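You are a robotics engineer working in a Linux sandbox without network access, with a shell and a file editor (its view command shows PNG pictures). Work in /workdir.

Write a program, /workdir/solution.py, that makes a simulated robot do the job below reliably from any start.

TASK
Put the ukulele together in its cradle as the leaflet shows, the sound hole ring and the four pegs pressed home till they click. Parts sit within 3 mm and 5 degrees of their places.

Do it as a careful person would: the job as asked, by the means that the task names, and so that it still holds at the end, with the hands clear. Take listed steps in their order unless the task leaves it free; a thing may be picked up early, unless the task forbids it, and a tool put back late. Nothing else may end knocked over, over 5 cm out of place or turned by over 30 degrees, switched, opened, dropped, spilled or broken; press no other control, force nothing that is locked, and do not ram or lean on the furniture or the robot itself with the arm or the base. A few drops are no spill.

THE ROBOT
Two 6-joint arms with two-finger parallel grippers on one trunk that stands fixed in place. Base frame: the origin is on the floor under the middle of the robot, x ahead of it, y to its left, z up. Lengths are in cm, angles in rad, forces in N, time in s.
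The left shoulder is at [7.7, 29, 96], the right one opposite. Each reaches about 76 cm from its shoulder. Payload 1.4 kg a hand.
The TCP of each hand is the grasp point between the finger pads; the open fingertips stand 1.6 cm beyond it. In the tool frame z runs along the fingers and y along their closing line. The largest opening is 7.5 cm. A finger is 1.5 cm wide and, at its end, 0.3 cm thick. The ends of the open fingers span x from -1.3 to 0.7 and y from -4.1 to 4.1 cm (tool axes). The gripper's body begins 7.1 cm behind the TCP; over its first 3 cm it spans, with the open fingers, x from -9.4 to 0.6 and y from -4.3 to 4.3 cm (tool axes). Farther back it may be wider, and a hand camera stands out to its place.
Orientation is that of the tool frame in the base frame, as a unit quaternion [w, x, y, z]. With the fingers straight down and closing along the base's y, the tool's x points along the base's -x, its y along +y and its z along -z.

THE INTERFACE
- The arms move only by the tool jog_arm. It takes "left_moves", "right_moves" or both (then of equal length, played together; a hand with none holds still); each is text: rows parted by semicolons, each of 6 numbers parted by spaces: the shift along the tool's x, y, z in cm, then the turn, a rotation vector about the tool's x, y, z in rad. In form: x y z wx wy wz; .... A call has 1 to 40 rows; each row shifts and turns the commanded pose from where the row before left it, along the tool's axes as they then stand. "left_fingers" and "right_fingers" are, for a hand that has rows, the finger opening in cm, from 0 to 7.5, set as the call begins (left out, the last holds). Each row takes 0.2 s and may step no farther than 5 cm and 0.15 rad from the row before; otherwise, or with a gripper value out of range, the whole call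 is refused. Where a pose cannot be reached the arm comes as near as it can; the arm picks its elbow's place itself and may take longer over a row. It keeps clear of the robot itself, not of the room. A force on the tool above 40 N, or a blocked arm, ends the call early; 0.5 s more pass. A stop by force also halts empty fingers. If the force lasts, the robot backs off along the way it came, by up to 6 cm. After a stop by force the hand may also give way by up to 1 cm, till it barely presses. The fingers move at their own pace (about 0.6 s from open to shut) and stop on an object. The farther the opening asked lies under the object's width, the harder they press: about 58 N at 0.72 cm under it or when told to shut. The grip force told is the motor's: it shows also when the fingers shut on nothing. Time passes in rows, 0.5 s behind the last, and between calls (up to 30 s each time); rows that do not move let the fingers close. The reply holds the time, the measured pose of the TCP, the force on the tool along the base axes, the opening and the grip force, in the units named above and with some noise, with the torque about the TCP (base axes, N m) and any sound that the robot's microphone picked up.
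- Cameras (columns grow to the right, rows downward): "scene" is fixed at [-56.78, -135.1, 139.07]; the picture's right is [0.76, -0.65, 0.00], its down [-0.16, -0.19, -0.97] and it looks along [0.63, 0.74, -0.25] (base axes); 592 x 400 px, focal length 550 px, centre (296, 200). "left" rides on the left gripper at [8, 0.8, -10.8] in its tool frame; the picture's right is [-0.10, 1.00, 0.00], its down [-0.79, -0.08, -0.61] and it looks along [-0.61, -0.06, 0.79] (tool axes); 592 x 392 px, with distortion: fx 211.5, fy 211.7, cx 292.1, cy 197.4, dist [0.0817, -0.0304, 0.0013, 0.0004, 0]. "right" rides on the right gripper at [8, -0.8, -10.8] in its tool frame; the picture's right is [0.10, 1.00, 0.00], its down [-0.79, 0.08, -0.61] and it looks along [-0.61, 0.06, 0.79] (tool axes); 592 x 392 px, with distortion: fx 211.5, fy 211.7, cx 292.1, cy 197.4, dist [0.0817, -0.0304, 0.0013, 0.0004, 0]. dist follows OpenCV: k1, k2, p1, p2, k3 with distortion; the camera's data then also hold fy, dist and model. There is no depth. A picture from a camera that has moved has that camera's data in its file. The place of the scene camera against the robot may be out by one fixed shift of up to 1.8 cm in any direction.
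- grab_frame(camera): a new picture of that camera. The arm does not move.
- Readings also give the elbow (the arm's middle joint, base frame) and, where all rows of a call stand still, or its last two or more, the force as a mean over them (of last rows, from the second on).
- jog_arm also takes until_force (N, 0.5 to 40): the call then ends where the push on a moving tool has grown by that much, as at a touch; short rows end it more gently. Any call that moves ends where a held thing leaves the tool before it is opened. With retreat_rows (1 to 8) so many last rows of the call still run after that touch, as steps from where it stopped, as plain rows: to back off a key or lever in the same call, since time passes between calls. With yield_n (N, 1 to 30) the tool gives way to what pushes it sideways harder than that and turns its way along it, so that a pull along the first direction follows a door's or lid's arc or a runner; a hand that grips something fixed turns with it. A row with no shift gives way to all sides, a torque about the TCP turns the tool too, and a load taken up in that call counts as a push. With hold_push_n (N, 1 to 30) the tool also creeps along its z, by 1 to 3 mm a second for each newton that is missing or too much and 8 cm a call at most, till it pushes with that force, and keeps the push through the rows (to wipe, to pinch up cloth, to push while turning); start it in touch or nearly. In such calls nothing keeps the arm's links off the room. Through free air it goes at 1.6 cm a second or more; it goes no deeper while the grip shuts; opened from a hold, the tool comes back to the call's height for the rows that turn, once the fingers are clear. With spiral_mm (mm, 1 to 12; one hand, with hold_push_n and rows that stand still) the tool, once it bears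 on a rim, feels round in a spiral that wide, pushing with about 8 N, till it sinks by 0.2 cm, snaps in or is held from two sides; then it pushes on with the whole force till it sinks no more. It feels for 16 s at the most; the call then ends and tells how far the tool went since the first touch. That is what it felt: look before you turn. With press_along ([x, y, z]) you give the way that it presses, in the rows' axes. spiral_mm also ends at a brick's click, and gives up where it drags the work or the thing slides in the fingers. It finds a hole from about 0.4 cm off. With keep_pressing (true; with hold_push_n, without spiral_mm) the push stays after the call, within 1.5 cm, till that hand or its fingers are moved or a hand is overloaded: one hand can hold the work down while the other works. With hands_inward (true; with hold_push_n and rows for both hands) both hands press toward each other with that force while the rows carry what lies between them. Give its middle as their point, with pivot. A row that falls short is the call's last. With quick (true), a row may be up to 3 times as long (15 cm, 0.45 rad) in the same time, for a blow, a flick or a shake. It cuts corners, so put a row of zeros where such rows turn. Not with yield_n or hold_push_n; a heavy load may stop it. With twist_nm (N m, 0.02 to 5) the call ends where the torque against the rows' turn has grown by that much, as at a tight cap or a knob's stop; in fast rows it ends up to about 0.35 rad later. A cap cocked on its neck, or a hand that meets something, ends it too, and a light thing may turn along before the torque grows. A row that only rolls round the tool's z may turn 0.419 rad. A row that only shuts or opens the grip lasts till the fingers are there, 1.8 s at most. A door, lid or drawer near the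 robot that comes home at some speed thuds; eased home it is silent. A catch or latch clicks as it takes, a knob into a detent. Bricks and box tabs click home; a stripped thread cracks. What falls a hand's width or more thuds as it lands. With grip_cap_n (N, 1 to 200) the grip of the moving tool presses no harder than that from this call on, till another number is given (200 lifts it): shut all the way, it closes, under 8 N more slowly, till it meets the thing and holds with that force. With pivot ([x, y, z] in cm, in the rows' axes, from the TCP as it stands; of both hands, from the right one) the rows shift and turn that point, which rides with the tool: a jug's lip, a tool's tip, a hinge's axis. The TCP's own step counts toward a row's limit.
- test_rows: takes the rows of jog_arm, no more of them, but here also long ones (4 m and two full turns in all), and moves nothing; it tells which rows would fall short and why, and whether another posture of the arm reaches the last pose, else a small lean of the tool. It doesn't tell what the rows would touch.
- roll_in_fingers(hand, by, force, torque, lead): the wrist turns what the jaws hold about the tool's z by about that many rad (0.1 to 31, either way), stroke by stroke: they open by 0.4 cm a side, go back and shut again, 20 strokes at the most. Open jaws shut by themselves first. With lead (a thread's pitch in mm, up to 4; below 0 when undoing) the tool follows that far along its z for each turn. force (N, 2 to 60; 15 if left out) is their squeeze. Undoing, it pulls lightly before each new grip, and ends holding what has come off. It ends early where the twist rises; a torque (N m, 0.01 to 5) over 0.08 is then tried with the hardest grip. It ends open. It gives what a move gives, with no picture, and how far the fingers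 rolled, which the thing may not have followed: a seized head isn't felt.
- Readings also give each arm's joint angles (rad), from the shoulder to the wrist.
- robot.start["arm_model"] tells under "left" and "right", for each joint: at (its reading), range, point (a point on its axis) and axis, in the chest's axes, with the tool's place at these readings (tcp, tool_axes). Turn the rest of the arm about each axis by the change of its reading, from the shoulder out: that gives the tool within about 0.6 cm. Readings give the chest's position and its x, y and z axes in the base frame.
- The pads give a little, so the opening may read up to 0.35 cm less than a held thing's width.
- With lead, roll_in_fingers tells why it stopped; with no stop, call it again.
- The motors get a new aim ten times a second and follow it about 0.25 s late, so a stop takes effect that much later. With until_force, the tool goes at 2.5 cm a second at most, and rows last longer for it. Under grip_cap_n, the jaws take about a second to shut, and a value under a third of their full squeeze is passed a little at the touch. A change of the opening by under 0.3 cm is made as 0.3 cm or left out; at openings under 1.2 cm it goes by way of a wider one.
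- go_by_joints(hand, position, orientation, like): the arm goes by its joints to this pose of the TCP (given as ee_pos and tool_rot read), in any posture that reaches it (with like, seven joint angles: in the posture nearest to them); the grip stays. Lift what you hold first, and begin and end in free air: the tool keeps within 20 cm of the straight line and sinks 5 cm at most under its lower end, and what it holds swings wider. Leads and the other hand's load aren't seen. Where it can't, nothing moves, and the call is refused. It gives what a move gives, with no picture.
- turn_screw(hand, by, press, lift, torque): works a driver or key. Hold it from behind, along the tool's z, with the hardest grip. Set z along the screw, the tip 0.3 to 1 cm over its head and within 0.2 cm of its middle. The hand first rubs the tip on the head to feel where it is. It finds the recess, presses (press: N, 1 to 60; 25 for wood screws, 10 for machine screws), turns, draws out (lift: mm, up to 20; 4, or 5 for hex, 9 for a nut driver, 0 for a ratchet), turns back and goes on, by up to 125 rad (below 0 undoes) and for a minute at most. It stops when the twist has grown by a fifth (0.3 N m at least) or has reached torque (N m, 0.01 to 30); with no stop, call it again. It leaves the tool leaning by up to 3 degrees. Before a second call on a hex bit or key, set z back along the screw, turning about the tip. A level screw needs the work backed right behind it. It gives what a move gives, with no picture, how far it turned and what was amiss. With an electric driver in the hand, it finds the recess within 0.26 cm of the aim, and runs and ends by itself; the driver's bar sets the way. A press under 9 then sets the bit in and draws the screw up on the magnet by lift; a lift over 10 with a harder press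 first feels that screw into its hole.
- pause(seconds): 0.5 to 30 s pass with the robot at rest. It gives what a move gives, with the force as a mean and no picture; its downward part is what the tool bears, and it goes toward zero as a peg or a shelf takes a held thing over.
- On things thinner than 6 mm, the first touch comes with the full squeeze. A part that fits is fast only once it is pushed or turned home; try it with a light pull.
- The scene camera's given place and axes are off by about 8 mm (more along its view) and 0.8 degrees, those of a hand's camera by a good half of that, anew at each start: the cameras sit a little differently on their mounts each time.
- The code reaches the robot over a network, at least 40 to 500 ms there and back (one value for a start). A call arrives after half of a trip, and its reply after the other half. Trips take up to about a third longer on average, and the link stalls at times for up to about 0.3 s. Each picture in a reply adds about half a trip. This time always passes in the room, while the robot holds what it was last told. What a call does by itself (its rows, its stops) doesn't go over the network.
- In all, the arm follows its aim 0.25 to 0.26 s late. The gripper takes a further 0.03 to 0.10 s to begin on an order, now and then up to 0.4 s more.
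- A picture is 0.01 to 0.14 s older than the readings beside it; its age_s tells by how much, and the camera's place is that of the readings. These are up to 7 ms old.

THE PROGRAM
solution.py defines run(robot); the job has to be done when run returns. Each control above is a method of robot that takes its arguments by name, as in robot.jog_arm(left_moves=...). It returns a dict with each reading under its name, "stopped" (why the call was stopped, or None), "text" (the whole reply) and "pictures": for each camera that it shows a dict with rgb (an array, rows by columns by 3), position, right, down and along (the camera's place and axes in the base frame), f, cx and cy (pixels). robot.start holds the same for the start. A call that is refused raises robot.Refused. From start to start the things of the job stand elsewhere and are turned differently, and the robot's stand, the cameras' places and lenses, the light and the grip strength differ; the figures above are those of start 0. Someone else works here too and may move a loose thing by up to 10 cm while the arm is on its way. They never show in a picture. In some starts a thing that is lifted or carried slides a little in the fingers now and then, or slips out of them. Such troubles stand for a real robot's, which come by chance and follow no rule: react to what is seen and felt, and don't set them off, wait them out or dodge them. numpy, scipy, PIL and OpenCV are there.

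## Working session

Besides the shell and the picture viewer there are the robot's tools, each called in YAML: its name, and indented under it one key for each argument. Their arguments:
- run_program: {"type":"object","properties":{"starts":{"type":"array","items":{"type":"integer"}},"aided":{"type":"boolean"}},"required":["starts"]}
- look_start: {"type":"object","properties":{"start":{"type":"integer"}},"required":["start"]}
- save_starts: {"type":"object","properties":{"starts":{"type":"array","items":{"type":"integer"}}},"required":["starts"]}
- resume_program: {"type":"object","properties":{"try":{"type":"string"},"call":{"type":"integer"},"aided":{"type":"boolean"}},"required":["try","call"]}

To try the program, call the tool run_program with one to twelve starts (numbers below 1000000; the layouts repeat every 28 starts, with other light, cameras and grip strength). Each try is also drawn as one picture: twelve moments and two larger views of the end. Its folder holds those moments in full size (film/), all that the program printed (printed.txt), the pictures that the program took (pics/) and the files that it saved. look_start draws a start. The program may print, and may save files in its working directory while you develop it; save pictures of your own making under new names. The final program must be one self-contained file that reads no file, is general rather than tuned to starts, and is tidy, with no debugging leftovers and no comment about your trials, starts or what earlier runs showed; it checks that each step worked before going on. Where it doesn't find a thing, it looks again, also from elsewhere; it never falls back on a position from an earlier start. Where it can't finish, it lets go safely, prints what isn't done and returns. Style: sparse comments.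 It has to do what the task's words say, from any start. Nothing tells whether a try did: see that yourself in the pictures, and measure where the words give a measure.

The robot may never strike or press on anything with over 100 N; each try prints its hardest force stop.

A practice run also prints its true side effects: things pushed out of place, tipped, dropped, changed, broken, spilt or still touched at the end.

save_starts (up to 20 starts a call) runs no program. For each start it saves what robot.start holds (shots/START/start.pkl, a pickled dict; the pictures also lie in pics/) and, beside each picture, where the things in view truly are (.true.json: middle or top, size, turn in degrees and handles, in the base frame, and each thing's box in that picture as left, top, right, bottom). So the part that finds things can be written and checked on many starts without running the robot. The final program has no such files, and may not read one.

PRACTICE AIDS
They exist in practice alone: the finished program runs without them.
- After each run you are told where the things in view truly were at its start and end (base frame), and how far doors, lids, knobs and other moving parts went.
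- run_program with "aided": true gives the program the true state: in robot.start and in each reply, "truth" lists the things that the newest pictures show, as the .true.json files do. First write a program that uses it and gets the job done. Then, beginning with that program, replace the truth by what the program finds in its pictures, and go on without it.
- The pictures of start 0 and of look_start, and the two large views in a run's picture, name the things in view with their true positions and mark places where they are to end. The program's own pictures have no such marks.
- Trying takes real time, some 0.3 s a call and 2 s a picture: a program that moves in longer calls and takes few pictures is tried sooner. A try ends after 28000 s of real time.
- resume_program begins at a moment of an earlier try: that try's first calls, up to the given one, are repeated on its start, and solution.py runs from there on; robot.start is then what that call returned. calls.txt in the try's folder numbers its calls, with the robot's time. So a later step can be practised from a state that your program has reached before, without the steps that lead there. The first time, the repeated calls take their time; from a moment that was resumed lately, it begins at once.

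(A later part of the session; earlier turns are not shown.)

```bash
cd /workdir/dev; cat src/f_parts.py src/g_space.py
```

```text
# ---------------------------------------------------------------- the kit

PADS = np.array([0, 0, 1.2])
HALF_TURNS = [pose(turn=rot(np.pi * axis)) for axis in (0 * Z, Z, X, Y)]
RESTING = {kind: [rot(angle * DEG * X) for angle in dict(neck=[5], nut=[0, 90], saddle=[0, 90]).get(kind, [0])] for kind in SHAPES}
HOLDERS = dict(neck=[pose((-16.5, -17.95, NECK_DEPTH))], fretboard=[pose((-18, 19.41, .8))], nut=[pose((-3.5, 20.5, .75))],
               saddle=[pose((4, 20.5, .75))], peg=[pose((x, -44.4, 1.6), rot(np.pi / 2 * Z)) for x in PEG_RESTS])
SYMMETRIES = dict(ring=[pose(turn=rot(a * DEG * Z)) for a in range(0, 360, 15)], peg=HALF_TURNS[::2], nut=HALF_TURNS[:2], saddle=HALF_TURNS[:2])


class Part(Thing):
    def __init__(self, kind):
        super().__init__(kind, SHAPES[kind])
        self.found, self.flat, self.handled, self.seat = False, False, False, None
        self.last_seen, self.not_at, self.tried = None, [], []
        self.middle = (self.shape.low + self.shape.high) / 2

    def doubt(self, shift, turn, upright=True):
        """Covariance of the pose from deviations about the part's middle, in the axes it is given in or its own."""
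        R = self.T[:3, :3].T if upright else np.eye(3)
        A = np.block([[R, np.cross(np.eye(3), self.middle) @ R], [np.zeros((3, 3)), R]])
        return A @ spread(shift, turn) @ A.T

    def loosen(self, shift, turn):
        """Allows for a move; a part that lies flat can only slide."""
        freedom = .08 if self.flat else 1
        self.cov = self.cov + self.doubt((shift, shift, shift * freedom), (turn * freedom, turn * freedom, turn))

    def slide(self, shift, turn):
        """Covariance of the pose of a part that may have slid between the pads."""
        R = self.T[:3, :3].T
        A = np.block([[R, R @ np.cross(np.eye(3), PADS - self.T[:3, 3])], [np.zeros((3, 3)), R]])
        return A @ spread((shift, .03, shift), (.6, turn, .6)) @ A.T

    def expect(self, watched):
        """Allows for what the part may have done since the last picture."""
        if self.riding:
            self.cov = self.slide(.04, .35) if self.name == 'peg' else self.cov + self.slide(.1, 4)
        elif self.name == 'body':
            self.move_to(step(.7 * gap(np.eye(4), self.T) * (1, 1, 0, 0, 0, 1)))
            self.cov = spread((.1, .1, .01), (.03, .1, 1)) if watched else spread((.05, .05, .01), (.03, .05, .2))
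        elif self.seat:
            yaw = np.clip(gap(self.seat.T, self.T)[5], -3 * DEG, 3 * DEG)
            self.move_to(self.seat.T @ pose(turn=rot(yaw * Z)))
            self.cov = spread((.04, .08, .03), (.2, .6, 2) if watched else (.15, .5, .3))
        else:
            self.loosen(*((.1, 1.) if watched else (.02, .2)))

    @property
    def points(self):
        return apply(self.T, self.shape.points)

    @property
    def place(self):
        return apply(self.T, self.middle)

    def floor(self):
        """The height of the board or the table, if all of the part is over one of them."""
        over = (abs(self.points[:, :2] - (-6.5, -14)) < (16, 40)).all(1)
        return 0 if over.all() else None if over.any() else TABLE_Z


# How far a part may seem off its place, along the seat's axes and in degrees: to be home, and to be on its way there.
HOME = dict(fretboard=(.4, .45, .22, 3), nut=(.16, .3, .2, 10), bridge=(.35, .35, .22, 4), saddle=(.35, .3, .2, 8))
STARTED = dict(neck=(.6, .6, .7, 5), fretboard=(.25, .3, .42, 3), nut=(.7, .25, .4, 12), ring=(.3, .3, .75, 7),
               bridge=(.25, .25, .42, 5), saddle=(.25, .2, .4, 8), peg=(3.6, .55, .55, 15))


class Seat:
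    """Where a part belongs on its carrier. It goes in along `way` and engages `entry` cm before it is home.
    `probes` are the points of the part that have to meet."""

    def __init__(self, kind, carrier, T, entry, probes, way=-Z):
        self.kind, self.carrier, self.local, self.entry = kind, carrier, T, entry
        self.probes, self.local_way = np.array(probes, float), way
        self.part, self.clicked, self.presses = None, False, 0

    @property
    def T(self):
        return self.carrier.T @ self.local

    @property
    def way(self):
        return self.T[:3, :3] @ self.local_way

    def turn_of(self, T):
        """Of the ways round that the part may sit, the nearest to a pose."""
        return min(SYMMETRIES.get(self.kind, [np.eye(4)]), key=lambda turn: norm(gap(self.T @ turn, T)[3:]))

    def misfit(self, part):
        """How far a part's middle is off its place along the seat's axes, and by how many degrees it is turned."""
        angles = gap(self.T @ self.turn_of(part.T), part.T)[3:] * (1, 1, self.kind != 'ring')
        return np.r_[apply(inv(self.T), part.place) - part.middle, norm(angles) / DEG]

    def holds(self, part, limits=STARTED):
        return (abs(self.misfit(part)) < limits[self.kind]).all()


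def seats_of(body, neck, bridge):
    """In the leaflet's order."""
    seats = [Seat('neck', body, pose((0, -12, TOP)), NECK_DEPTH, [(0, 0, -NECK_DEPTH), (0, 1.5, -NECK_DEPTH)]),
             Seat('fretboard', neck, pose(), .52, [(0, y, 0) for y in NECK_PINS]),
             Seat('nut', neck, pose((0, np.mean(GROOVE), -.32)), .84, [(-1.8, 0, 0), (1.8, 0, 0)]),
             Seat('ring', body, pose((0, SOUND_HOLE_Y, TOP)), .78, [(0, 0, -.78)]),
             Seat('bridge', body, pose((0, BRIDGE_PIN[1], TOP)), .52, [(-BRIDGE_PIN[0], 0, 0), (BRIDGE_PIN[0], 0, 0)]),
             Seat('saddle', bridge, pose((0, -.51, .3)), .5, [(-2.2, 0, 0), (2.2, 0, 0)])]
    for k in (0, 2, 1, 3):
        T = pose((0, PEG_HOLES[k], PEG_HOLE_Z)) @ HALF_TURNS[k % 2] @ pose((4.38 - HEAD_HALF) * X)
        seats.append(Seat('peg', neck, T, 4.38, [(0, 0, 0)], X))
    return seats


class Grasps:
    """Poses of the tool in a part's axes, with the part's width between the pads, a cost,
    the part's axis that points up, and whether the grasp serves to fit the part."""

    def __init__(self, kind):
        self.rows = []
        getattr(self, kind)()
        self.T, self.width, self.cost, self.up, self.final = map(np.array, zip(*self.rows))

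    def add(self, centre, closing, width, height, bite, cost=0., tilts=(0,), tilt_cost=0., up=Z, final=True, watch=None):
        """Grasps across a section of the part; the fingers end `bite` below its top, lean about
        their closing line and may be tilted about the part's length. The camera should stand toward `watch`."""
        pad = np.array([(x, 0, z) for z in np.linspace(-1, 1.5, 26) for x in np.linspace(-.6 - .86 * (1.5 - z), .6, 15)])
        for y, tilt, lean in itertools.product((closing, -closing), sorted({s * t for t in tilts for s in (-1, 1)}), np.arange(-60, 61, 7.5)):
            B = np.array([np.cross(up, y), y, -up]).T @ rot(tilt * DEG * X)
            c, s, turned = np.cos(tilt * DEG), abs(np.sin(tilt * DEG)), pad @ rot(lean * DEG * Y).T
            depth = turned[:, 2] - turned[:, 2].max() + bite
            shift = (-turned[(depth > 0) & (depth < height), 0].mean(), 0, (width * s - height * c) / 2 + bite - turned[:, 2].max())
            T = pose(centre + B @ shift, B @ rot(lean * DEG * Y))
            unseen = 0 if watch is None else max(9 - (apply(T, (8, 0, -10.8)) - centre) @ watch, 0)
            self.rows.append((T, width * c + height * s, cost + tilt_cost * abs(tilt) + (lean / 55) ** 2 + .2 * unseen, up, final))

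    def neck(self):
        for y in (-2, -3, -4.5, -6, -9, -12):
            self.add((0, y, -.35), X, 4.4 + .044 * y, .7, 1.2, .25 * abs(y + 2), (0, 7), .12, watch=Y)

    def fretboard(self):
        for y in (-2.5, -5, -7.5, -10, -12.5):
            self.add((0, y, .26), X, 4.38 + .046 * y, .52, .38, .1 * abs(y + 7.5), (0, 7), .08)

    def strip(self, length, thickness, bite):
        self.add((0, 0, .55), Y, thickness, 1.1, bite)
        self.add((0, 0, .55), X, length, 1.1, .6, 1.)
        for up in (Y, -Y):
            self.add((0, 0, .55), X, length, thickness, thickness - .02, 1., up=up, final=False)

    def nut(self):
        self.strip(3.6, .51, .27)

    def saddle(self):
        self.strip(4.4, .3, .42)

    def ring(self):
        for a in range(0, 180, 15):
            self.add((0, 0, .16), rot(a * DEG * Z)[0], 5.6, .32, .6)

    def bridge(self):
        self.add((0, 0, .4), Y, 2.18, .8, .62)
        self.add((0, 0, .4), X, 6.8, .8, .62, 2.)
        for x in (-1.6, 1.6):
            self.add((x, 0, .4), Y, 2.18, .8, .62, .6)

    def peg(self):
        self.add((-6.3, 0, 0), Y, 1.9, .64, .62)
        self.add((-3.1, 0, 0), Y, .65, .65, .62, 3., (0, 12, 24, 36), .02, final=False)


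GRASPS = {kind: Grasps(kind) for kind in SHAPES if kind != 'body'}
# ---------------------------------------------------------------- room to move

CELL, CORNER, GRID = .1, np.array([-45, -80]), (800, 1350)
MARGINS, TRUNK = (.1, .2, .4, .8), (16, 24)
# The leaflet, and the leads that lie on either side of the board: x, y and height.
KEEP_OUT = ((15.5, 19, -34, 9, 4), (19, 30, -34, 9, 25), (-1.2, 30, 29.7, 55, .4), (-1.2, 30, -80, -57.6, .4))


def cells(points):
    i, j = np.moveaxis(((points[..., :2] - CORNER) / CELL).astype(int), -1, 0)
    return np.clip(i, 0, GRID[0] - 1), np.clip(j, 0, GRID[1] - 1)


def stamp(heights, shape, T):
    corners = apply(T, shape.points)
    (i0, i1), (j0, j1) = cells(np.array([corners.min(0) - .3, corners.max(0) + .5]))
    plan = np.stack(np.meshgrid(np.arange(i0, i1), np.arange(j0, j1), indexing='ij'), -1)
    eye = corners.mean(0) + 300 * Z
    rays = np.c_[(plan.reshape(-1, 2) + .5) * CELL + CORNER - eye[:2], np.full(plan.size // 2, -300.)]
    depth = shape.cast(apply(inv(T), eye), rays @ T[:3, :3])[0].reshape(plan.shape[:2])
    heights[i0:i1, j0:j1] = np.maximum(heights[i0:i1, j0:j1], eye[2] - 300 * depth)


def fill(heights, outline, z):
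    cv2.fillConvexPoly(heights, np.int32((outline - CORNER) / CELL)[:, ::-1].copy(), float(z))


def fixed_heights():
    heights = np.full(GRID, TABLE_Z, np.float32)
    fill(heights, rectangle(-22.5, 9.5, -54, 26), 0)
    for name, shape in [*FIXTURES.items(), ('body', SHAPES['body'])]:
        if name not in ('table', 'board'):
            stamp(heights, shape, np.eye(4))
    return heights


def hand_points():
    """Points on the fingertips and on the rest of the hand; the fourth number is the side that they open to."""
    def finger(levels):
        for z, side in itertools.product(levels, (-1, 1)):
            back, thick = (np.interp(z, (-5.5, -1.13, 1.49), values) for values in ((-6.25, -2.84, -.58), (2.56, .73, .26)))
            yield from ((x, side * y, z, side) for x in np.linspace(back, .62, 3 if z > -2 else 4) for y in (0, thick))

    carriers = [(x, side * 3.3, z, side) for x in (-9, -6, -3, .9) for z in (-6, -9) for side in (-1, 1)]
    palm = [(x, y, z, 0) for x in (-9.4, -4, .9) for y in (-4.7, -1.6, 1.6, 4.7) for z in (-7, -10)]
    camera = [(x, y, z, 0) for x, z in ((4, -11), (7, -10), (9, -9.8), (10.4, -11.4), (10, -13)) for y in (-2, 0, 2)]
    return np.array(list(finger((1.49, .9, .1)))), np.array([*finger((-1.13, -2.5, -4, -5.5)), *carriers, *palm, *camera])


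FIXED_HEIGHTS = fixed_heights()
TIPS, HULL = hand_points()


class Space:
    """The heights of all that is in the way, widened by several margins."""

    def __init__(self, placed, table):
        self.heights = FIXED_HEIGHTS.copy()
        for *sides, z in KEEP_OUT:
            fill(self.heights, apply(table, level(rectangle(*sides), 0))[:, :2], z)
        for shape, T in placed:
            stamp(self.heights, shape, T)
        widened = lambda r: cv2.dilate(self.heights, np.ones((2 * round(r / CELL) + 1,) * 2, np.uint8))
        self.fine = [widened(r) - .04 for r in MARGINS]
        self.coarse = [widened(3 * r) + 1.5 * r for r in MARGINS]

    @staticmethod
    def clear(maps, points):
        """How many of the margins each set of points keeps."""
        where = cells(points)
        return sum((points[..., 2] > m[where]).all(-1) for m in maps)

    def room(self, arm, T, opening, load=np.zeros((0, 3))):
        place = lambda p: p @ np.swapaxes(T[:, :3, :3], 1, 2) + T[:, None, :3, 3]
        opened = lambda p: place(p[:, :3] + np.multiply.outer(opening * np.ones(len(T)) / 2, np.outer(p[:, 3], Y)))
        wrist = place(-TOOL[None])
        ahead = unit((wrist - shoulder(arm.side) - arm.errors[:3]) * (1, 1, 0))
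        ahead = unit(np.cross(np.cross(T[:, None, :3, 2], ahead), T[:, None, :3, 2]))
        motors = [wrist + reach * ahead + 4 * d for reach in (0, 6) for d in (-Z, X, -X, Y, -Y)]
        hull = np.concatenate([opened(HULL), *motors], 1)
        at_trunk = (abs(hull[..., :2] - arm.errors[:2]) < TRUNK).all(-1).any(-1)
        return np.minimum(self.clear(self.fine, np.concatenate([opened(TIPS), place(load)], 1)), self.clear(self.coarse, hull)) * ~at_trunk


# ---------------------------------------------------------------- planning

GAP, HOVER = .6, 5.5
FINGERTIPS, TIP = np.array([(0, 0, 1.2)]), np.array([.6, 0, 1.49])
# Fixtures by which a hand can hold the board: the fingertips' place, the width, a cost.
HANDLES = dict(left=[((x, 20.5, .25), 1.6, cost) for x, cost in ((-4.6, .1), (-3.5, 0), (-2.4, .1), (2.8, .3), (4, .3))] + [((-18, 19.5, .2), 1., .8)],
               right=[((x, -27, z), 2.09, .2 * abs(x)) for x in (-1.5, 0, 1.5) for z in (1.8, 2.6)] + [((-16.5, -33, 1.), 2.04, 0)])
CRAMPED = np.array([np.inf, 2.2, 1, .3, 0])
Route = collections.namedtuple('Route', 'cost arm grasp target')


def opening_for(width, gap=GAP):
    return np.minimum(width + 2 * gap, 7.5)


def strain(arm, poses, checks=()):
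    """Cost of holding each of many stacks of tool poses; infinite out of reach or in collision."""
    slack = np.min([leeway(arm.joints(T)) for T in poses], 0)
    cost = np.where(slack > .02, 14 * np.maximum(.35 - slack, 0) ** 2, np.inf)
    for space, T, opening in checks:
        able = np.isfinite(cost)
        cost[able] += CRAMPED[space.room(arm, T[able], np.broadcast_to(opening, cost.shape)[able])] / len(checks)
    return cost


def strain_lying(arm, grasps, chosen, T, space=None):
    """Cost of the chosen grasps on a part that lies at T (one pose or many)."""
    tool = T[..., None, :, :] @ grasps.T[chosen]
    checks = [(space, backed(tool, d), opening_for(grasps.width[chosen])) for d in ((0, 1.2) if space else ())]
    return strain(arm, [tool, backed(tool, HOVER), moved(tool, 2.5 * Z)], checks)


def strain_seated(arm, seat, space):
    """For each grasp, the least cost of fitting the part with it, and the part's turn in the seat for that."""
    grasps, turns = GRASPS[seat.kind], np.array(SYMMETRIES.get(seat.kind, [np.eye(4)]))
    tool = (seat.T @ turns)[:, None] @ grasps.T
    ends = [moved(tool, -d * seat.way) for d in (dict(ring=.6, peg=.9).get(seat.kind, .28), seat.entry + 1)]
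    opening = opening_for(grasps.width, .35)
    cost = strain(arm, [tool, ends[1], backed(ends[0], 3)], [(space, T, opening) for T in ends])
    cost[:, ~grasps.final] = np.inf
    return cost.min(0), turns[cost.argmin(0)]


def free_spots(part, space):
    """Poses in which the part can be put down on the board, and what it costs that they are cramped."""
    turn = RESTING[part.name][0]
    points = (part.shape.points - part.middle) @ turn.T
    height = -points[:, 2].min()
    spots = np.array([pose((x, y, height), rot(a * DEG * Z) @ turn) @ pose(-part.middle)
                      for x in np.arange(-19, -8, 2) for y in np.arange(-40, 23, 3) for a in range(0, 360, 30)])
    points = part.shape.points[::1 + len(points) // 150] @ np.swapaxes(spots[:, :3, :3], 1, 2) + spots[:, None, :3, 3]
    on_board = (abs(points[..., :2] - (-13.75, -14)) < (7.75, 39)).all((1, 2))
    room = space.clear(space.coarse, points + 1.25 * Z) * (space.clear(space.fine, points + .1 * Z) == 4) * on_board
    return spots[room > 0], CRAMPED[room[room > 0]] / 2


def plan(arms, part, seat, space, later=None):
    """The best next move of a part: into its seat, or to a spot on the board from which that is easier.

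    With `later`, the arms as they will stand to the board when the part is fitted, it is always to a spot.
    """
    grasps = GRASPS[part.name]
    upright = np.flatnonzero(grasps.up @ part.T[2, :3] > .6)
    take, fit, routes = {}, {}, [Route(np.inf, None, None, None)]
    for arm, fitter in zip(arms, later or arms):
        tried = sum(1.2 * (norm(grasps.T - grasps.T[k]).sum(1) < 1.2) for other, k in part.tried if other is arm)
        take[arm] = np.full(len(grasps.T), np.inf)
        take[arm][upright] = (grasps.cost + tried)[upright] + strain_lying(arm, grasps, upright, part.T, space)
        cost, turns = strain_seated(fitter, seat, space)
        k = (take[arm] + cost).argmin()
        routes += [] if later else [Route(take[arm][k] + cost[k], arm, k, (seat, turns[k]))]
        fit[fitter] = cost + grasps.cost + np.where(grasps.up[:, 2] > .6, 0, np.inf)
    best = min(routes, key=lambda route: route.cost)
    if best.cost < 3.5 or np.isfinite(best.cost) and seat.holds(part):
        return best

    def leg(costs, spots, space=None):
        table = np.full((len(spots), len(arms), len(grasps.T)), np.inf)
        for k, (arm, cost) in enumerate(costs.items()):
            chosen = np.argsort(cost)[:60]
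            table[:, k, chosen] = cost[chosen] + strain_lying(arm, grasps, chosen, spots, space)
        return table.reshape(len(spots), len(arms) * len(grasps.T))

    spots, extra = free_spots(part, space)
    extra = extra + 2.5 + .004 * norm(part.place - spots[:, :3, :3] @ part.middle - spots[:, :3, 3])
    first = np.argsort(extra + leg(take, spots).min(1) + leg(fit, spots).min(1).clip(0, 20))[:80]
    put, total = leg(take, spots[first], space), extra[first] + leg(fit, spots[first], space).min(1).clip(0, 20)
    for spot, costs, rest in zip(spots[first], put, total):
        k, grasp = divmod(costs.argmin(), len(grasps.T))
        routes.append(Route(costs.min() + rest, arms[k], grasp, spot))
    return min(routes, key=lambda route: route.cost)


def plan_haul(arm, shift, space):
    """The pose and the width of the best hold on the board for sliding it along x."""
    options = [(pose(place - R @ TIP, R), width, cost) for place, width, cost in HANDLES[arm.name]
               for R in (leaning(0, lean * DEG) for lean in range(10, 50, 5))]
    poses, widths, costs = map(np.array, zip(*options))
    costs = costs - 6 * poses[:, 2, 2] + strain(arm, [backed(moved(poses, d * X), b) for d in (0, shift) for b in (0, 3)],
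                                                [(space, backed(poses, d), opening_for(widths)) for d in (0, 1.2)])
    return costs.min(), poses[costs.argmin()], widths[costs.argmin()]
```

```bash
cd /workdir/dev; cat src/h_scene.py
```

```text
# ---------------------------------------------------------------- the scene

PARK = ((22, 42, 99), 30, 0)
THIN = ('nut', 'saddle', 'peg')
SEARCHED = ((4, 21), (-10, 22), (-15, -5), (-13, -24), (11, 13), (-5, -46), (3, -25), (12, 0), (-24, 5), (2, -48), (-24, -30), (0, 0))


def poses_of(bodies):
    return {body: (body.T, body.cov) for body in bodies}


def restore(poses):
    for body, (T, cov) in poses.items():
        body.move_to(T)
        body.cov = cov


class Scene:
    """What is known of the kit, and the moves that serve to see it."""

    def __init__(self, robot):
        self.robot, self.arms = robot, [Arm(robot, name) for name in SIDES]
        self.arms[0].partner, self.arms[1].partner = self.arms[::-1]
        self.body = Part('body')
        self.body.found = True
        self.fixtures = [Thing(name, shape, mute=name in ('table', 'rails')) for name, shape in FIXTURES.items()] + [self.body]
        self.parts = [Part(kind) for kind in ('neck', 'fretboard', 'ring', 'bridge', 'peg', 'peg', 'peg', 'peg', 'nut', 'saddle')]
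        self.table, self.neck = self.named('table'), self.named('neck')
        self.views, self.random = [], np.random.default_rng(0)

    def named(self, name):
        return next(thing for thing in self.fixtures + self.parts if thing.name == name)

    def standing(self):
        return [part for part in self.parts if part.found and not part.riding]

    def things(self, arm):
        return self.fixtures + self.standing() + ([arm.held] if arm.held else []) + hand_things(arm.opening)

    def space(self, without=None):
        return Space([(part.shape, part.T) for part in self.standing() if part is not without], self.table.T)

    def picture(self, arm):
        view = View(self.robot.grab_frame(camera=arm.name)['pictures'][arm.name], arm.T, arm.mount)
        view.cov, view.opening = arm.doubt()[1] + spread(.1, .2), arm.opening
        dump(self, arm, view) #DEV
        return view

    def station(self, arm, place, heading, lean):
        """Goes to a pose given in the base frame, well above the table."""
        arm.swing(backward(arm.side, pose(np.multiply(place, (1, arm.side, 1)), leaning(heading * arm.side * DEG, lean * DEG))), 7.5)

    def locate(self, arm):
        """Finds the camera's place on the hand and the board's place before the arm."""
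        for place, lean in (((40, 25, 97), 16), ((36, 18, 102), 10), ((42, 32, 104), 8), ((34, 26, 96), 24)):
            self.station(arm, place, 0, lean)
            view, hand = self.picture(arm), hand_things(arm.opening)
            start, cov = view.T, view.cov
            fingers, mounts, view.mount = hand_things(arm.opening, False), [], np.eye(4)
            for x, z in itertools.product((-.4, .4), (-1.3, 0, 1.3)):
                view.T, view.cov = arm.mount @ pose((0, x, z)), spread(.5, .25)
                mounts.append((agreement(view.fit(fingers, [view], (16, 10, 6, 3, 2)), fingers)[0], view.T))
            share, view.mount = max(mounts, key=lambda mount: mount[0])
            log('mount', share, gap(arm.mount, view.mount)) #DEV
            for seed in range(3 * (share > .75)):
                view.T, view.cov = start, cov
                align_by_colour(view, hand, seed)
                view.cov = spread(1.5, 3)
                view.fit(self.fixtures + hand, [view], (16, 10))
                view.cov = spread(1., 2)
                if agreement(view.fit(self.fixtures + hand, [view], (10, 6, 3)), self.fixtures)[0] > .6:
                    arm.mount = view.mount
                    arm.learn(view.T, view.cov)
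                    arm.mismatches = 0
                    self.views.append(view)
                    log('located', arm.name, arm.errors[:3], arm.errors[3:9] / DEG) #DEV
                    return
        raise Trouble('the board was not found')

    def park(self, arm):
        T = arm.pose_at(backward(arm.side, pose(np.multiply(PARK[0], (1, arm.side, 1)), leaning(PARK[1] * arm.side * DEG, 0))))
        if norm(gap(arm.T, T)[:3]) > 3:
            self.travel(arm, T, alone=False)

    def raised(self, arm, T, height):
        """Joint angles for a pose above T, drawn toward the shoulder as far as the reach demands."""
        inward = unit((shoulder(arm.side) + arm.errors[:3] - T[:3, 3]) * (1, 1, 0))
        options = arm.joints(np.array([moved(T, height * (Z + share * inward)) for share in (0, .15, .3, .6, -.3, -.6)]))
        return options[np.argmax(np.minimum(leeway(options), .1))]

    def travel(self, arm, T, opening=None, alone=True):
        """Takes the hand to a pose, over whatever lies between; to be alone, it sends the other one aside."""
        if alone:
            self.park(arm.partner)
        space, goal = self.space(), arm.joints(T)
        load = apply(arm.held.T, arm.held.shape.points) if arm.held else np.zeros((0, 3))
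        width, best = max(arm.opening, opening or 0), None
        for up, down in sorted(itertools.product((0, 3, 6, 10, 15), repeat=2), key=sum):
            stops = [self.raised(arm, arm.T, up), self.raised(arm, T, down)]
            poses = np.array([arm.pose_at(q) for q in np.linspace(*stops, 4 + int(abs(stops[1] - stops[0]).max() / .06))])
            room = space.room(arm, moved(poses, -1.2 * Z), width, load).min()
            if leeway(stops[1]) > -.05 and (leeway(stops[0]) > -.05 or not up) and (best is None or room > best[0]):
                best = room, up, down, stops
                if room == len(MARGINS):
                    break
        if best is None or best[0] < 1:
            raise Trouble('there is no free way for the %s hand' % arm.name)
        _, up, down, stops = best
        log('travel', arm.name, best[:3], T[:3, 3]) #DEV
        if up:
            arm.line(arm.pose_at(stops[0]), 2.5)
        arm.swing(stops[1] if down else goal, opening)
        if down:
            arm.line(T, 2.)

    def match(self, view, things, free):
        """Fits a view and the free parts; where that is poor, again with a wider reach or with the neck swung in its joint."""
        only = self.fixtures + [thing for part in free for thing in part.group()]
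        before, swinging, best = poses_of([view, *free]), self.neck.seat and self.neck in free, (-1,)
        for reaches, swing in [((12, 6, 3, 2), 0), ((24, 16, 10, 6, 3, 2), 0)] + [((12, 6, 3, 2), a) for a in (-1.2, 1.2, -2.4, 2.4) if swinging]:
            restore(before)
            self.neck.move_to(self.neck.T @ pose(turn=rot(swing * DEG * Z)))
            view.cov = view.cov * (reaches[0] / 12) ** 3
            result = view.fit(things, [view, *free], reaches, only)
            share = agreement(result, {*self.fixtures, *(part for part in free if not part.riding and result[part][0] > .5)})[0]
            score = min(share, result[self.neck][0] if swinging and result[self.neck][1] > 40 else 1)
            if score > best[0] + .04:
                best = score, share, result, poses_of(before)
            if score > .55:
                break
        restore(best[3])
        return best[1:3]

    def look(self, arm, *focus):
        """Takes a picture and corrects the arm's pose and the near parts' by it; the parts in focus have to show."""
        view, things = self.picture(arm), self.things(arm)
        riders = [rider for part in [self.body, *self.parts] for rider in part.riders]
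        free = [part for part in [self.body, *self.parts] if part in things and part not in riders and
                (part in focus or part.riding or view.range_of(part) < 30)]
        for part in free:
            part.expect(part in focus)
        before = poses_of([view, *free])
        share, result = self.match(view, things, free)
        count = 0 #DEV
        log('look', arm.name, '%.2f %d' % (share, count), gap(before[view][0], view.T) * (1, 1, 1, 57, 57, 57), *['%s %.2f %d' % (p.name, *result[p]) for p in free]) #DEV
        if share < .45:
            restore(before)
            snap(view, things) #DEV
            arm.mismatches += 1
            raise Trouble('a picture does not match the scene')
        arm.mismatches = 0
        arm.learn(view.T, view.cov)
        self.views = self.views[-5:] + [view]
        if arm.held: log('  held', gap(before[arm.held][0], arm.held.T) * (1, 1, 1, 57, 57, 57), apply(arm.T @ arm.held.T, arm.held.middle), np.arcsin((arm.T @ arm.held.T)[2, :2]) / DEG, truth(arm.held)) #DEV
        for part in free:
            if part is not self.body and not part.seat and result[part][0] < .7 and result[part][1] > 12:
                self.refit(view, things, part, result[part][0], *before[part])
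        snap(view, things) #DEV
        for part in focus:
            if not part.found:
                raise Trouble('the %s is not where it was' % part.name)
        return view

    def refit(self, view, things, part, share, T, cov):
        """Tries wider for a part that fits badly, and gives it up if it is clearly gone."""
        best = share, part.T, part.cov
        for k in range(8):
            part.move_to(T)
            part.cov = cov
            if part.riding:
                part.cov = cov + part.slide(.4, 16)
            else:
                part.loosen(.4, 6 if part.name not in ('neck', 'fretboard') else 2)
            if k:
                part.move_to(T @ step(self.random.multivariate_normal(np.zeros(6), part.cov)))
            share = view.fit(things, [part], (10, 6, 3, 2), part.group())[part][0]
            if share > best[0] + .08:
                best = share, part.T, part.cov
        share, T, part.cov = best
        part.move_to(T)
        there, shown = presence(view, things, part)
        log('  refit', part.name, share, there, shown) #DEV
        if shown > .3 and (share < .35 or share < .55 and there < .4):
            self.lose(part)

    def lose(self, part):
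        part.last_seen = next((apply(arm.T, part.place) for arm in self.arms if arm.held is part), part.place)
        part.found, self.views = False, self.views[-1:]

    def face(self, part, view):
        """Turns a part that looks much alike from both sides round, if the picture speaks for that."""
        things, T, options = self.fixtures + self.standing() + hand_things(view.opening), part.T, []
        for turn in HALF_TURNS[:2]:
            part.T, part.cov = T @ turn, part.doubt(.1, 1)
            share = view.fit(things, [part], (3, 2), [part])[part][0]
            options.append((share + min(presence(view, things, part)[0], 1), part.T))
        log('  face', options[0][0], options[1][0]) #DEV
        part.T = options[int(options[1][0] > options[0][0] + .08)][1]

    def guesses(self, part, view, known):
        """Poses that a missing part may have, with the height of what it would lie on: first its holders, then by colour."""
        yield [(T, None) for T in HOLDERS.get(part.name, []) if all(norm(T[:3, 3] - other.T[:3, 3]) > 1 for other in self.standing())]
        heights = self.space().heights
        for floors in [(0, TABLE_Z)] + [(TOP, TOP + .56)] * (part.handled and part.name != 'neck'):
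            evidence, found = unexplained(view, known, part.name in THIN and floors[0] == 0), []
            for floor, turn in itertools.product(floors, RESTING[part.name]):
                allowed = lambda plan: ~kept_out(plan, self.table.T) & ((floor <= 0) | (abs(heights[cells(plan)] - floor) < .35))
                found += [(T, floor) for T in candidates(view, evidence, part.shape, turn, floor, allowed, 4)]
            yield found

    def spot(self, part, view):
        """The best pose that one picture offers for a missing part: its score, the pose, its covariance and flatness."""
        known, best = self.fixtures + self.standing() + hand_things(view.opening), (0,)
        for guesses in self.guesses(part, view, known):
            for part.T, floor in guesses:
                level = part.floor()
                if floor in (0, TABLE_Z) and level not in (floor, None):
                    continue
                part.flat, part.cov = floor is None or level == floor and part.name not in ('neck', 'peg'), part.doubt(.03, .3)
                part.loosen(*((.1, 1) if floor is None else (.6, 3 if part.name in ('neck', 'fretboard') else 9)))
                share, count = view.fit(known + [part], [part], (4, 2) if floor is None else (10, 6, 3, 2), [part], 2)[part]
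                there, shown = presence(view, known + [part], part)
                score = share * min(there / .75, 1) * min(shown / .6, 1) * min(count / 25, 1) * min(42 / view.range_of(part), 1) ** .5
                if kept_out(part.place[:2], self.table.T) or part.name == 'saddle' and floor is None and there < .7:
                    score = 0
                if score > best[0] and not any(norm(part.place - place) < 1.5 for place in part.not_at):
                    best = score, part.T, part.cov, part.flat
            if best[0] > .75:
                break
        return best

    def viewpoint(self, point, nearest, along):
        """An arm and a pose from which its camera has a free and near view of a point, from above or along a direction."""
        space, options = self.space(), []
        for arm in self.arms:
            heading = np.arctan2(*(point - shoulder(arm.side) - arm.errors[:3])[1::-1])
            draws = self.random.uniform((-.6, -.15, .15, nearest), (.6, .9, .62, 44), (400, 4))
            turns = np.array([leaning(heading + a, lean) for a, lean, _, _ in draws])
            rays = (turns @ rot(-draws[:, 2:3] * Y))[..., 2]
            poses = np.array([pose(point - d * ray - R @ arm.mount[:3, 3], R) for R, ray, d in zip(turns, rays, draws[:, 3])])
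            sight = point - rays[:, None] * np.arange(1.5, 16, .5)[:, None]
            able = (leeway(arm.joints(poses)) > .1) & (space.room(arm, moved(poses, -2.5 * Z), 7.5) == len(MARGINS))
            cost = draws[:, 3] + rays @ (14 * Z if along is None else -45 * along) + 30 * (sight[..., 2] < space.heights[cells(sight)]).any(1) + 5 * abs(draws[:, 0])
            cost += 6 * (norm(arm.T[:3, 3] - poses[:, :3, 3]) > 30) + 12 * (norm(arm.T[:3, 3] - poses[:, :3, 3]) < 5)
            options += [(c, arm, T) for c, T in zip(cost[able], poses[able])]
        if not options:
            raise Trouble('a place cannot be looked at')
        return min(options, key=lambda option: option[0])[1:]

    def look_at(self, point, *focus, nearest=19, along=None):
        arm, T = self.viewpoint(np.array(point, float), nearest, along)
        self.travel(arm, T, 7.5)
        return self.look(arm, *focus)

    def glance(self, point):
        try:
            return [self.look_at(point)]
        except Trouble:
            if any(arm.mismatches > 1 for arm in self.arms):
                raise
            return []

    def find(self, part, looks=40):
        """Seeks a part in the latest pictures, then in new ones from all over the board.

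        A weak find, and a thin part outside its holder, count only if a second picture shows the same.
        """
        places = [np.r_[place, 0] if place[0] < 10 else apply(self.table.T, (*place, 0)) for place in SEARCHED]
        homes = [apply(T, part.middle) for T in HOLDERS.get(part.name, [])]
        if part.last_seen is not None:
            places = sorted(places + [part.last_seen], key=lambda place: norm(place - part.last_seen))
        part.not_at, suspect, views = part.not_at[-2:], None, self.views
        for k in range(looks):
            score, *found = max([(0,)] + [self.spot(part, view) for view in views], key=lambda result: result[0])
            middle = apply(found[0], part.middle) if score > .45 else None
            log('find', part.name, score, middle) #DEV
            again = suspect is not None and middle is not None and norm(middle - suspect) < 1.5
            plain = part.name not in THIN or middle is not None and any(norm(middle - home) < .5 for home in homes)
            if score > .6 and again or score > .72 and plain:
                part.found, (part.T, part.cov, part.flat) = True, found
                return True
            if suspect is not None:
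                part.not_at.append(suspect)
            if k % 14 == 13:
                part.not_at = []
            suspect = None if again else middle
            if suspect is None:
                places.append(places.pop(0))
            views = self.glance(places[-1] if suspect is None else suspect)
        return False


SNAPS = [0] #DEV
DUMPS = [] #DEV
def dump(job, arm, view): #DEV
    DUMPS.append(dict(arm=arm.name, snap=SNAPS[0] + 1, T=view.T, cov=view.cov, mount=view.mount, opening=view.opening, table=job.table.T, parts=[(p.T, p.cov, p.found, p.riding, p.flat, p.seat and job.seats.index(p.seat)) for p in job.parts + [job.body]], truth=TRUTH.get('now'))) #DEV
def snap(view, things): #DEV
    import sys; sys.path.insert(0, '/workdir/dev'); import viz #DEV
    SNAPS[0] += 1; cv2.imwrite('o%03d.jpg' % SNAPS[0], viz.overlay(None, view, things, 2, spacing=3)); log('  snap', SNAPS[0]) #DEV
```

```bash
cd /workdir/dev; cat src/b_shapes.py
```

```text
# ---------------------------------------------------------------- shapes

FELT, WOOD, ROSE, BONE, BLACK, MAPLE, CREAM, TABLE, BRASS, HAND, DARK, ROOM = range(12)
COLOURS = np.array([(77, 100, 118), (163, 93, 52), (76, 52, 42), (195, 190, 175), (38, 38, 40),
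                    (157, 127, 82), (186, 166, 131), (134, 103, 77), (155, 140, 52), (58, 56, 53),
                    (36, 16, 5), (150, 140, 115)], float)


def area_vector(loop):
    return np.cross(loop, np.roll(loop, -1, -2)).sum(-2) / 2


def level(outline, z):
    return np.c_[outline, np.full(len(outline), z)]


def circle(radius, x=0., y=0., n=12):
    a = (np.arange(n) + .5) * 2 * np.pi / n
    return np.c_[np.cos(a), np.sin(a)] * radius * (1 + 3.3 / n ** 2) + (x, y)


def rectangle(x0, x1, y0, y1):
    return np.array([(x0, y0), (x1, y0), (x1, y1), (x0, y1)], float)


def mirrored(half):
    half = np.array(half, float)
    return np.r_[half, half[::-1] * (-1, 1)]


def rounded(line):
    pairs = np.stack([.75 * line[:-1] + .25 * line[1:], .25 * line[:-1] + .75 * line[1:]], 1)
    return np.r_[line[:1], pairs.reshape(-1, 2)[1:-1], line[-1:]]


class Shape:
    """A solid as flat faces, with the edges between them."""

    def __init__(self):
        self.faces, self.edges, self.bold = [], [], None

    def loft(self, rings, material, bore=None):
        rings = np.array(rings, float)
        axis = unit(area_vector(rings[0]))
        if axis @ (rings[-1] - rings[0]).sum(0) < 0:
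            rings, axis = rings[:, ::-1], -axis
        walls = [rings]
        if bore is not None:
            bore = np.array(bore, float)
            walls.append(bore[:, ::-1] if area_vector(bore[0]) @ axis > 0 else bore)
        self.faces.append(([w[0][::-1] for w in walls], -axis, material))
        self.faces.append(([w[-1] for w in walls], axis, material))
        for w in walls:
            ahead = np.roll(w, -1, 1)
            quads = np.stack([w[:-1], ahead[:-1], ahead[1:], w[1:]], 2)
            normals = unit(area_vector(quads))
            self.faces += [([q], n, material) for q, n in zip(quads.reshape(-1, 4, 3), normals.reshape(-1, 3))]
            cap = np.broadcast_to(axis, normals[:1].shape)
            around = np.stack([w, ahead, np.r_[-cap, normals], np.r_[normals, cap]], 2)
            along = np.stack([w[:-1], w[1:], np.roll(normals, 1, 1), normals], 2)
            self.edges += [around.reshape(-1, 4, 3), along.reshape(-1, 4, 3)]
        return self

    def prism(self, outline, z0, z1, material, bore=None):
        bore = None if bore is None else [level(bore, z0), level(bore, z1)]
        return self.loft([level(outline, z0), level(outline, z1)], material, bore)

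    def box(self, x0, x1, y0, y1, z0, z1, material):
        return self.prism(rectangle(x0, x1, y0, y1), z0, z1, material)

    def pin(self, x, y, z):
        return self.loft([level(circle(r, x, y, 8), z + h) for r, h in ((v(0.22), 0), (v(0.21), v(0.36)), (v(0.16), v(0.52)))], BONE)

    def mark(self, loop, normal, material, hole=None):
        loops = [l if (area_vector(l) @ normal > 0) == (k == 0) else l[::-1]
                 for k, l in enumerate([loop] if hole is None else [loop, hole])]
        loops = [l + .004 * normal for l in loops]
        self.faces.append((loops, normal, material))
        for l in loops:
            self.edges.append(np.stack([l, np.roll(l, -1, 0), 0 * l + normal, 0 * l - normal], 1))
        return self

    def done(self):
        fans = [[(f[0][0], a, b) for l in f for a, b in zip(l, np.roll(l, -1, 0))][1:] if len(f) > 1 else
                [(f[0][0], a, b) for a, b in zip(f[0][1:-1], f[0][2:])] for f, _, _ in self.faces]
        self.triangles = np.array([t for fan in fans for t in fan])
        self.counts = np.array([len(fan) for fan in fans])
        self.centres = np.array([f[0].mean(0) for f, _, _ in self.faces])
        self.normals = np.array([n for _, n, _ in self.faces])
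        self.materials = np.array([m for _, _, m in self.faces])
        self.edges = np.concatenate(self.edges)
        self.sharp = (self.edges[:, 2] * self.edges[:, 3]).sum(1) < .65
        self.low, self.high = self.edges[:, :2].min((0, 1)), self.edges[:, :2].max((0, 1))
        self.points = np.concatenate([np.linspace(a, b, 1 + int(norm(b - a)), endpoint=False) for a, b in self.edges[:, :2]])
        self.points = self.points[np.unique(np.round(self.points / .4), axis=0, return_index=True)[1]]
        return self

    def cast(self, origin, rays):
        """Depth and face number where rays from one point first meet the solid."""
        depth, face = np.full(len(rays), np.inf), np.zeros(len(rays), int)
        ends = (np.array([self.low - .01, self.high + .01]) - origin)[:, None] / (rays + 1e-12)
        near = np.flatnonzero(ends.max(0).min(1) > np.maximum(ends.min(0).max(1), 0))
        height = ((self.centres - origin) * self.normals).sum(1)
        front = np.flatnonzero(height < 0)
        if len(near) and len(front):
            corners = self.triangles[np.repeat(height < 0, self.counts)] - origin
            sides = np.cross(corners, np.roll(corners, -1, 1))
            volume = (sides[:, 0] * corners[:, 2]).sum(1)
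            sign = np.where(abs(volume) > 1e-9, np.sign(volume), 0)
            sides, d = (sides * sign[:, None, None]).astype(np.float32), rays[near].T.astype(np.float32)
            inside = (sides[:, 0] @ d >= 0) & (sides[:, 1] @ d >= 0) & (sides[:, 2] @ d >= 0)
            starts = np.cumsum(self.counts[front]) - self.counts[front]
            f, r = np.nonzero(np.add.reduceat(inside * sign.astype(np.int8)[:, None], starts, dtype=np.int8))
            f, r = front[f], near[r]
            t = abs(height[f] / ((self.normals[f] * rays[r]).sum(1) - 1e-12))
            order = np.argsort(-t)
            depth[r[order]], face[r[order]] = t[order], f[order]
        return depth, face


TOP = 5.6
TABLE_Z = -.9
SOUND_HOLE_Y = v(-3.54)
BRIDGE_PIN = (v(2.8), v(5.14))
NECK_PINS = (v(-3.31), v(-14.93))
NECK_DEPTH = v(4.15)
GROOVE = (v(-17.87), v(-18.47))
HEAD_HALF = 2.3
PEG_HOLES = v(-21.18) + v(-2.09) * np.arange(4)
PEG_HOLE_Z = v(-0.92)
PEG_RESTS = -6.7 + 4.2 * np.arange(4)


def board_shape():
    s = Shape().box(-22.5, 9.5, -54, 26, TABLE_Z, 0, TABLE).done()
    s.materials[1] = FELT
    return s


def table_shape():
    return Shape().box(-29, 50, -90, 60, TABLE_Z - 3, TABLE_Z, TABLE).done()


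def body_shape():
    side = rounded(np.array([
        (.5, v(11.84)), (2, v(11.74)), (3.6, v(11.41)), (5, v(10.77)), (v(6.34), 9.8), (v(7.35), 8.4), (v(7.82), 6.8),
        (v(7.98), 5.2), (v(7.63), 3.5), (v(7.05), 1.8), (v(6.25), 0), (v(5.39), -1.4), (v(5.1), -2.7), (v(5.49), -4.2),
        (v(5.79), -6), (v(6.13), -7.8), (v(5.81), -9.2), (v(5.2), -10.4), (4.1, v(-11.36)), (2.8, v(-11.9)), (2, -12)]))
    s = Shape().prism(mirrored(side), 0, TOP - NECK_DEPTH, WOOD)
    s.prism(mirrored(np.r_[side, [(v(0.79), -12), (v(1.19), v(-10.41))]]), TOP - NECK_DEPTH, TOP, WOOD)
    s.mark(level(circle(v(2.12), 0, SOUND_HOLE_Y, 24), TOP), Z, DARK)
    return s.pin(BRIDGE_PIN[0], BRIDGE_PIN[1], TOP).pin(-BRIDGE_PIN[0], BRIDGE_PIN[1], TOP).done()


def cradle_shape():
    s, height, radius = Shape(), v(2.12), v(0.73)
    for x, y in ((v(6.21), v(-2.2)), (v(5.64), v(-11.33)), (v(6.91), v(10.54))):
        s.prism(circle(radius, x, y), 0, height, MAPLE).prism(circle(radius, -x, y), 0, height, MAPLE)
    return s.done()


def crutch_shape(x, y0, y1, outer, inner, seat, top):
    outline = mirrored([(outer, 0), (outer, top), (inner, top), (inner, seat)]) + (x, 0)
    return Shape().loft([level(outline, y)[:, [0, 2, 1]] for y in (y0, y1)], MAPLE).done()


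def peg_rests_shape():
    s, fork = Shape(), mirrored([(v(0.78), 0), (v(0.8), v(1.72)), (v(0.42), v(1.73)), (.3, 1.3)])
    y0, y1, half, y2, y3, top = v(-45.2), v(-46.04), v(0.38), v(-49.93), v(-51.31), v(1.25)
    for x in PEG_RESTS:
        s.loft([level(fork + (x, 0), y)[:, [0, 2, 1]] for y in (y0, y1)], MAPLE)
        s.box(x - half, x + half, y3, y2, 0, top, MAPLE)
    return s.done()


def holder_shape(x, length):
    return Shape().box(x - length, x + length, 19.7, 21.3, 0, v(1.06), MAPLE).done()


def rails_shape():
    return Shape().box(-19.8, -16.2, 19, 20, 0, .8, MAPLE).box(-19.8, -16.2, 4, 5, 0, .8, MAPLE).done()


def neck_shape():
    """Origin: the middle of the shoulder's top edge."""
    def section(y, half, side, depth, foot, top=0.):
        return level(mirrored([(half, top), (half, -side), (.8 * half + .2 * foot, -.4 * side - .6 * depth), (foot, -depth)]), y)[:, [0, 2, 1]]

    wide, narrow, thick, floor = v(2.2), v(1.81), v(1.82), v(-0.32)
    half = lambda y: wide + (narrow - wide) * y / GROOVE[0]
    s = Shape().loft([section(0, wide, v(0.87), NECK_DEPTH, v(0.65)), section(-1.5, half(-1.5), v(0.56), NECK_DEPTH, v(0.9)),
                      section(-3.2, half(-3.2), v(0.66), v(1.53), v(0.9)), section(-5, half(-5), v(0.48), v(1.28), v(1)),
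                      section(GROOVE[0], narrow, v(0.28), v(1.57), v(0.57))], WOOD)
    s.prism(mirrored([(v(1.15), 1.5), (v(0.77), 0)]), -NECK_DEPTH, 0, WOOD)
    s.box(-narrow, narrow, GROOVE[1], GROOVE[0], -thick, floor, WOOD)
    head = mirrored([(narrow, GROOVE[1]), (HEAD_HALF, v(-19.85)), (HEAD_HALF, v(-28.94)), (v(0.74), -30)])
    half_slot, y0, y1 = v(1.19), v(-20.19), v(-28.37)
    s.prism(head, -thick, 0, WOOD, mirrored([(half_slot - .25, y0), (half_slot, y0 - .25), (half_slot, y1 + .25), (half_slot - .25, y1)]))
    for k, y in enumerate(PEG_HOLES):
        side = 1 if k % 2 else -1
        bushing, bore = (level(circle(r, y, PEG_HOLE_Z), side * HEAD_HALF)[:, [2, 0, 1]] for r in (v(0.58), v(0.36)))
        s.mark(bushing, side * X, BRASS, bore).mark(bore, side * X, DARK)
    return s.pin(0, NECK_PINS[0], 0).pin(0, NECK_PINS[1], 0).done()


def fretboard_shape():
    """Origin: on the underside, over the neck's origin."""
    end, top = v(-17.91), v(0.52)
    s = Shape().prism(mirrored([(v(2.26), end + 21), (v(1.78), end)]), 0, top, ROSE)
    for y in NECK_PINS:
        s.mark(level(circle(v(0.22), 0, y), top), Z, DARK)
    s.bold, half = sum(map(len, s.edges)), .07
    for y in v(-17.92) + v(34.57) * (1 - 2 ** (-np.arange(1, 16) / 12)):
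        s.mark(level(rectangle(-1.75, 1.75, y - half, y + half), top + .04), Z, BONE)
    return s.done()


def strip_shape(length, thickness, material):
    return Shape().box(-length / 2, length / 2, -thickness / 2, thickness / 2, 0, 1.1, material).done()


def ring_shape():
    """Origin: the middle of the flange's underside."""
    top, foot, inner = v(0.32), v(-0.78), circle(v(1.77), n=28)
    outside = [level(circle(r, n=28), z) for r, z in ((2.08, foot), (2.08, 0), (2.8, 0), (2.8, top))]
    s = Shape().loft(outside, BONE, [level(inner, foot), level(inner, top)])
    return s.mark(level(circle(v(2.37), n=28), top), Z, BLACK, level(circle(v(2.19), n=28), top)).done()


def bridge_shape():
    """Origin: on the underside, between the pin holes."""
    top, y0, y1 = v(0.8), v(-1.1), v(1.07)
    s = Shape().prism(mirrored([(3.25, y0), (3.4, y0 + .15), (3.4, y1 - .15), (3.25, y1)]), 0, top, ROSE)
    s.box(-v(2.22), v(2.14), v(0.3), v(1.03), top, v(0.91), CREAM)
    s.mark(level(rectangle(-v(2.25), v(2.23), v(-0.69), v(-0.33)), top), Z, DARK)
    for x in (-BRIDGE_PIN[0], BRIDGE_PIN[0]):
        s.mark(level(circle(v(0.22), x, 0), top), Z, DARK)
    return s.done()


def peg_shape():
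    """Origin: the tip; the peg points along x."""
    turned = ((0, v(0.2)), (v(-0.27), v(0.29)), (v(-4.35), v(0.34)), (v(-4.38), v(0.53)), (v(-4.67), v(0.52)), (-5.1, v(0.41)))
    s = Shape().loft([level(circle(r), x)[:, [2, 0, 1]] for x, r in turned], BLACK)
    button = mirrored([(v(0.43), v(-5.12)), (.95, v(-5.69)), (.95, v(-6.88)), (v(0.45), -7.3)])[:, ::-1]
    return s.prism(button, -v(0.31), v(0.32), BONE).done()


def finger_shape(side):
    """In the tool's axes, with the pad at y = 0."""
    cuts = ((v(1.49), v(0.62), v(-0.58), v(-0.01), v(0.26)), (v(-1.13), v(0.61), v(-2.84), v(0.05), v(0.73)), (-5.5, .6, v(-6.25), v(0.38), v(2.56)))
    return Shape().loft([level(rectangle(back, front, side * pad, side * thick), z) for z, front, back, pad, thick in cuts], HAND).done()


def palm_shape():
    s = Shape().box(-9.4, .9, -6.5, 6.5, -10, -6.25, HAND)
    return s.prism(circle(3.2, -4.4), -20, -10, HAND).done()


FIXTURES = dict(
    table=table_shape(), board=board_shape(), cradle=cradle_shape(),
    neck_rest=crutch_shape(0, v(-25.96), v(-28.05), v(2.93), v(2.41), v(3.79), v(4.92)),
    neck_stand=crutch_shape(-16.5, v(-31.99), v(-34.03), v(2.98), v(2.49), v(2.37), v(3.52)),
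    peg_rests=peg_rests_shape(), nut_holder=holder_shape(-3.5, v(2.31)), saddle_holder=holder_shape(4, v(2.69)),
    rails=rails_shape())
SHAPES = dict(body=body_shape(), neck=neck_shape(), fretboard=fretboard_shape(), nut=strip_shape(3.6, v(0.51), BLACK),
              ring=ring_shape(), bridge=bridge_shape(), saddle=strip_shape(4.4, v(0.3), BONE), peg=peg_shape())
FINGERS = {side: finger_shape(side) for side in (-1, 1)}
PALM = palm_shape()
```

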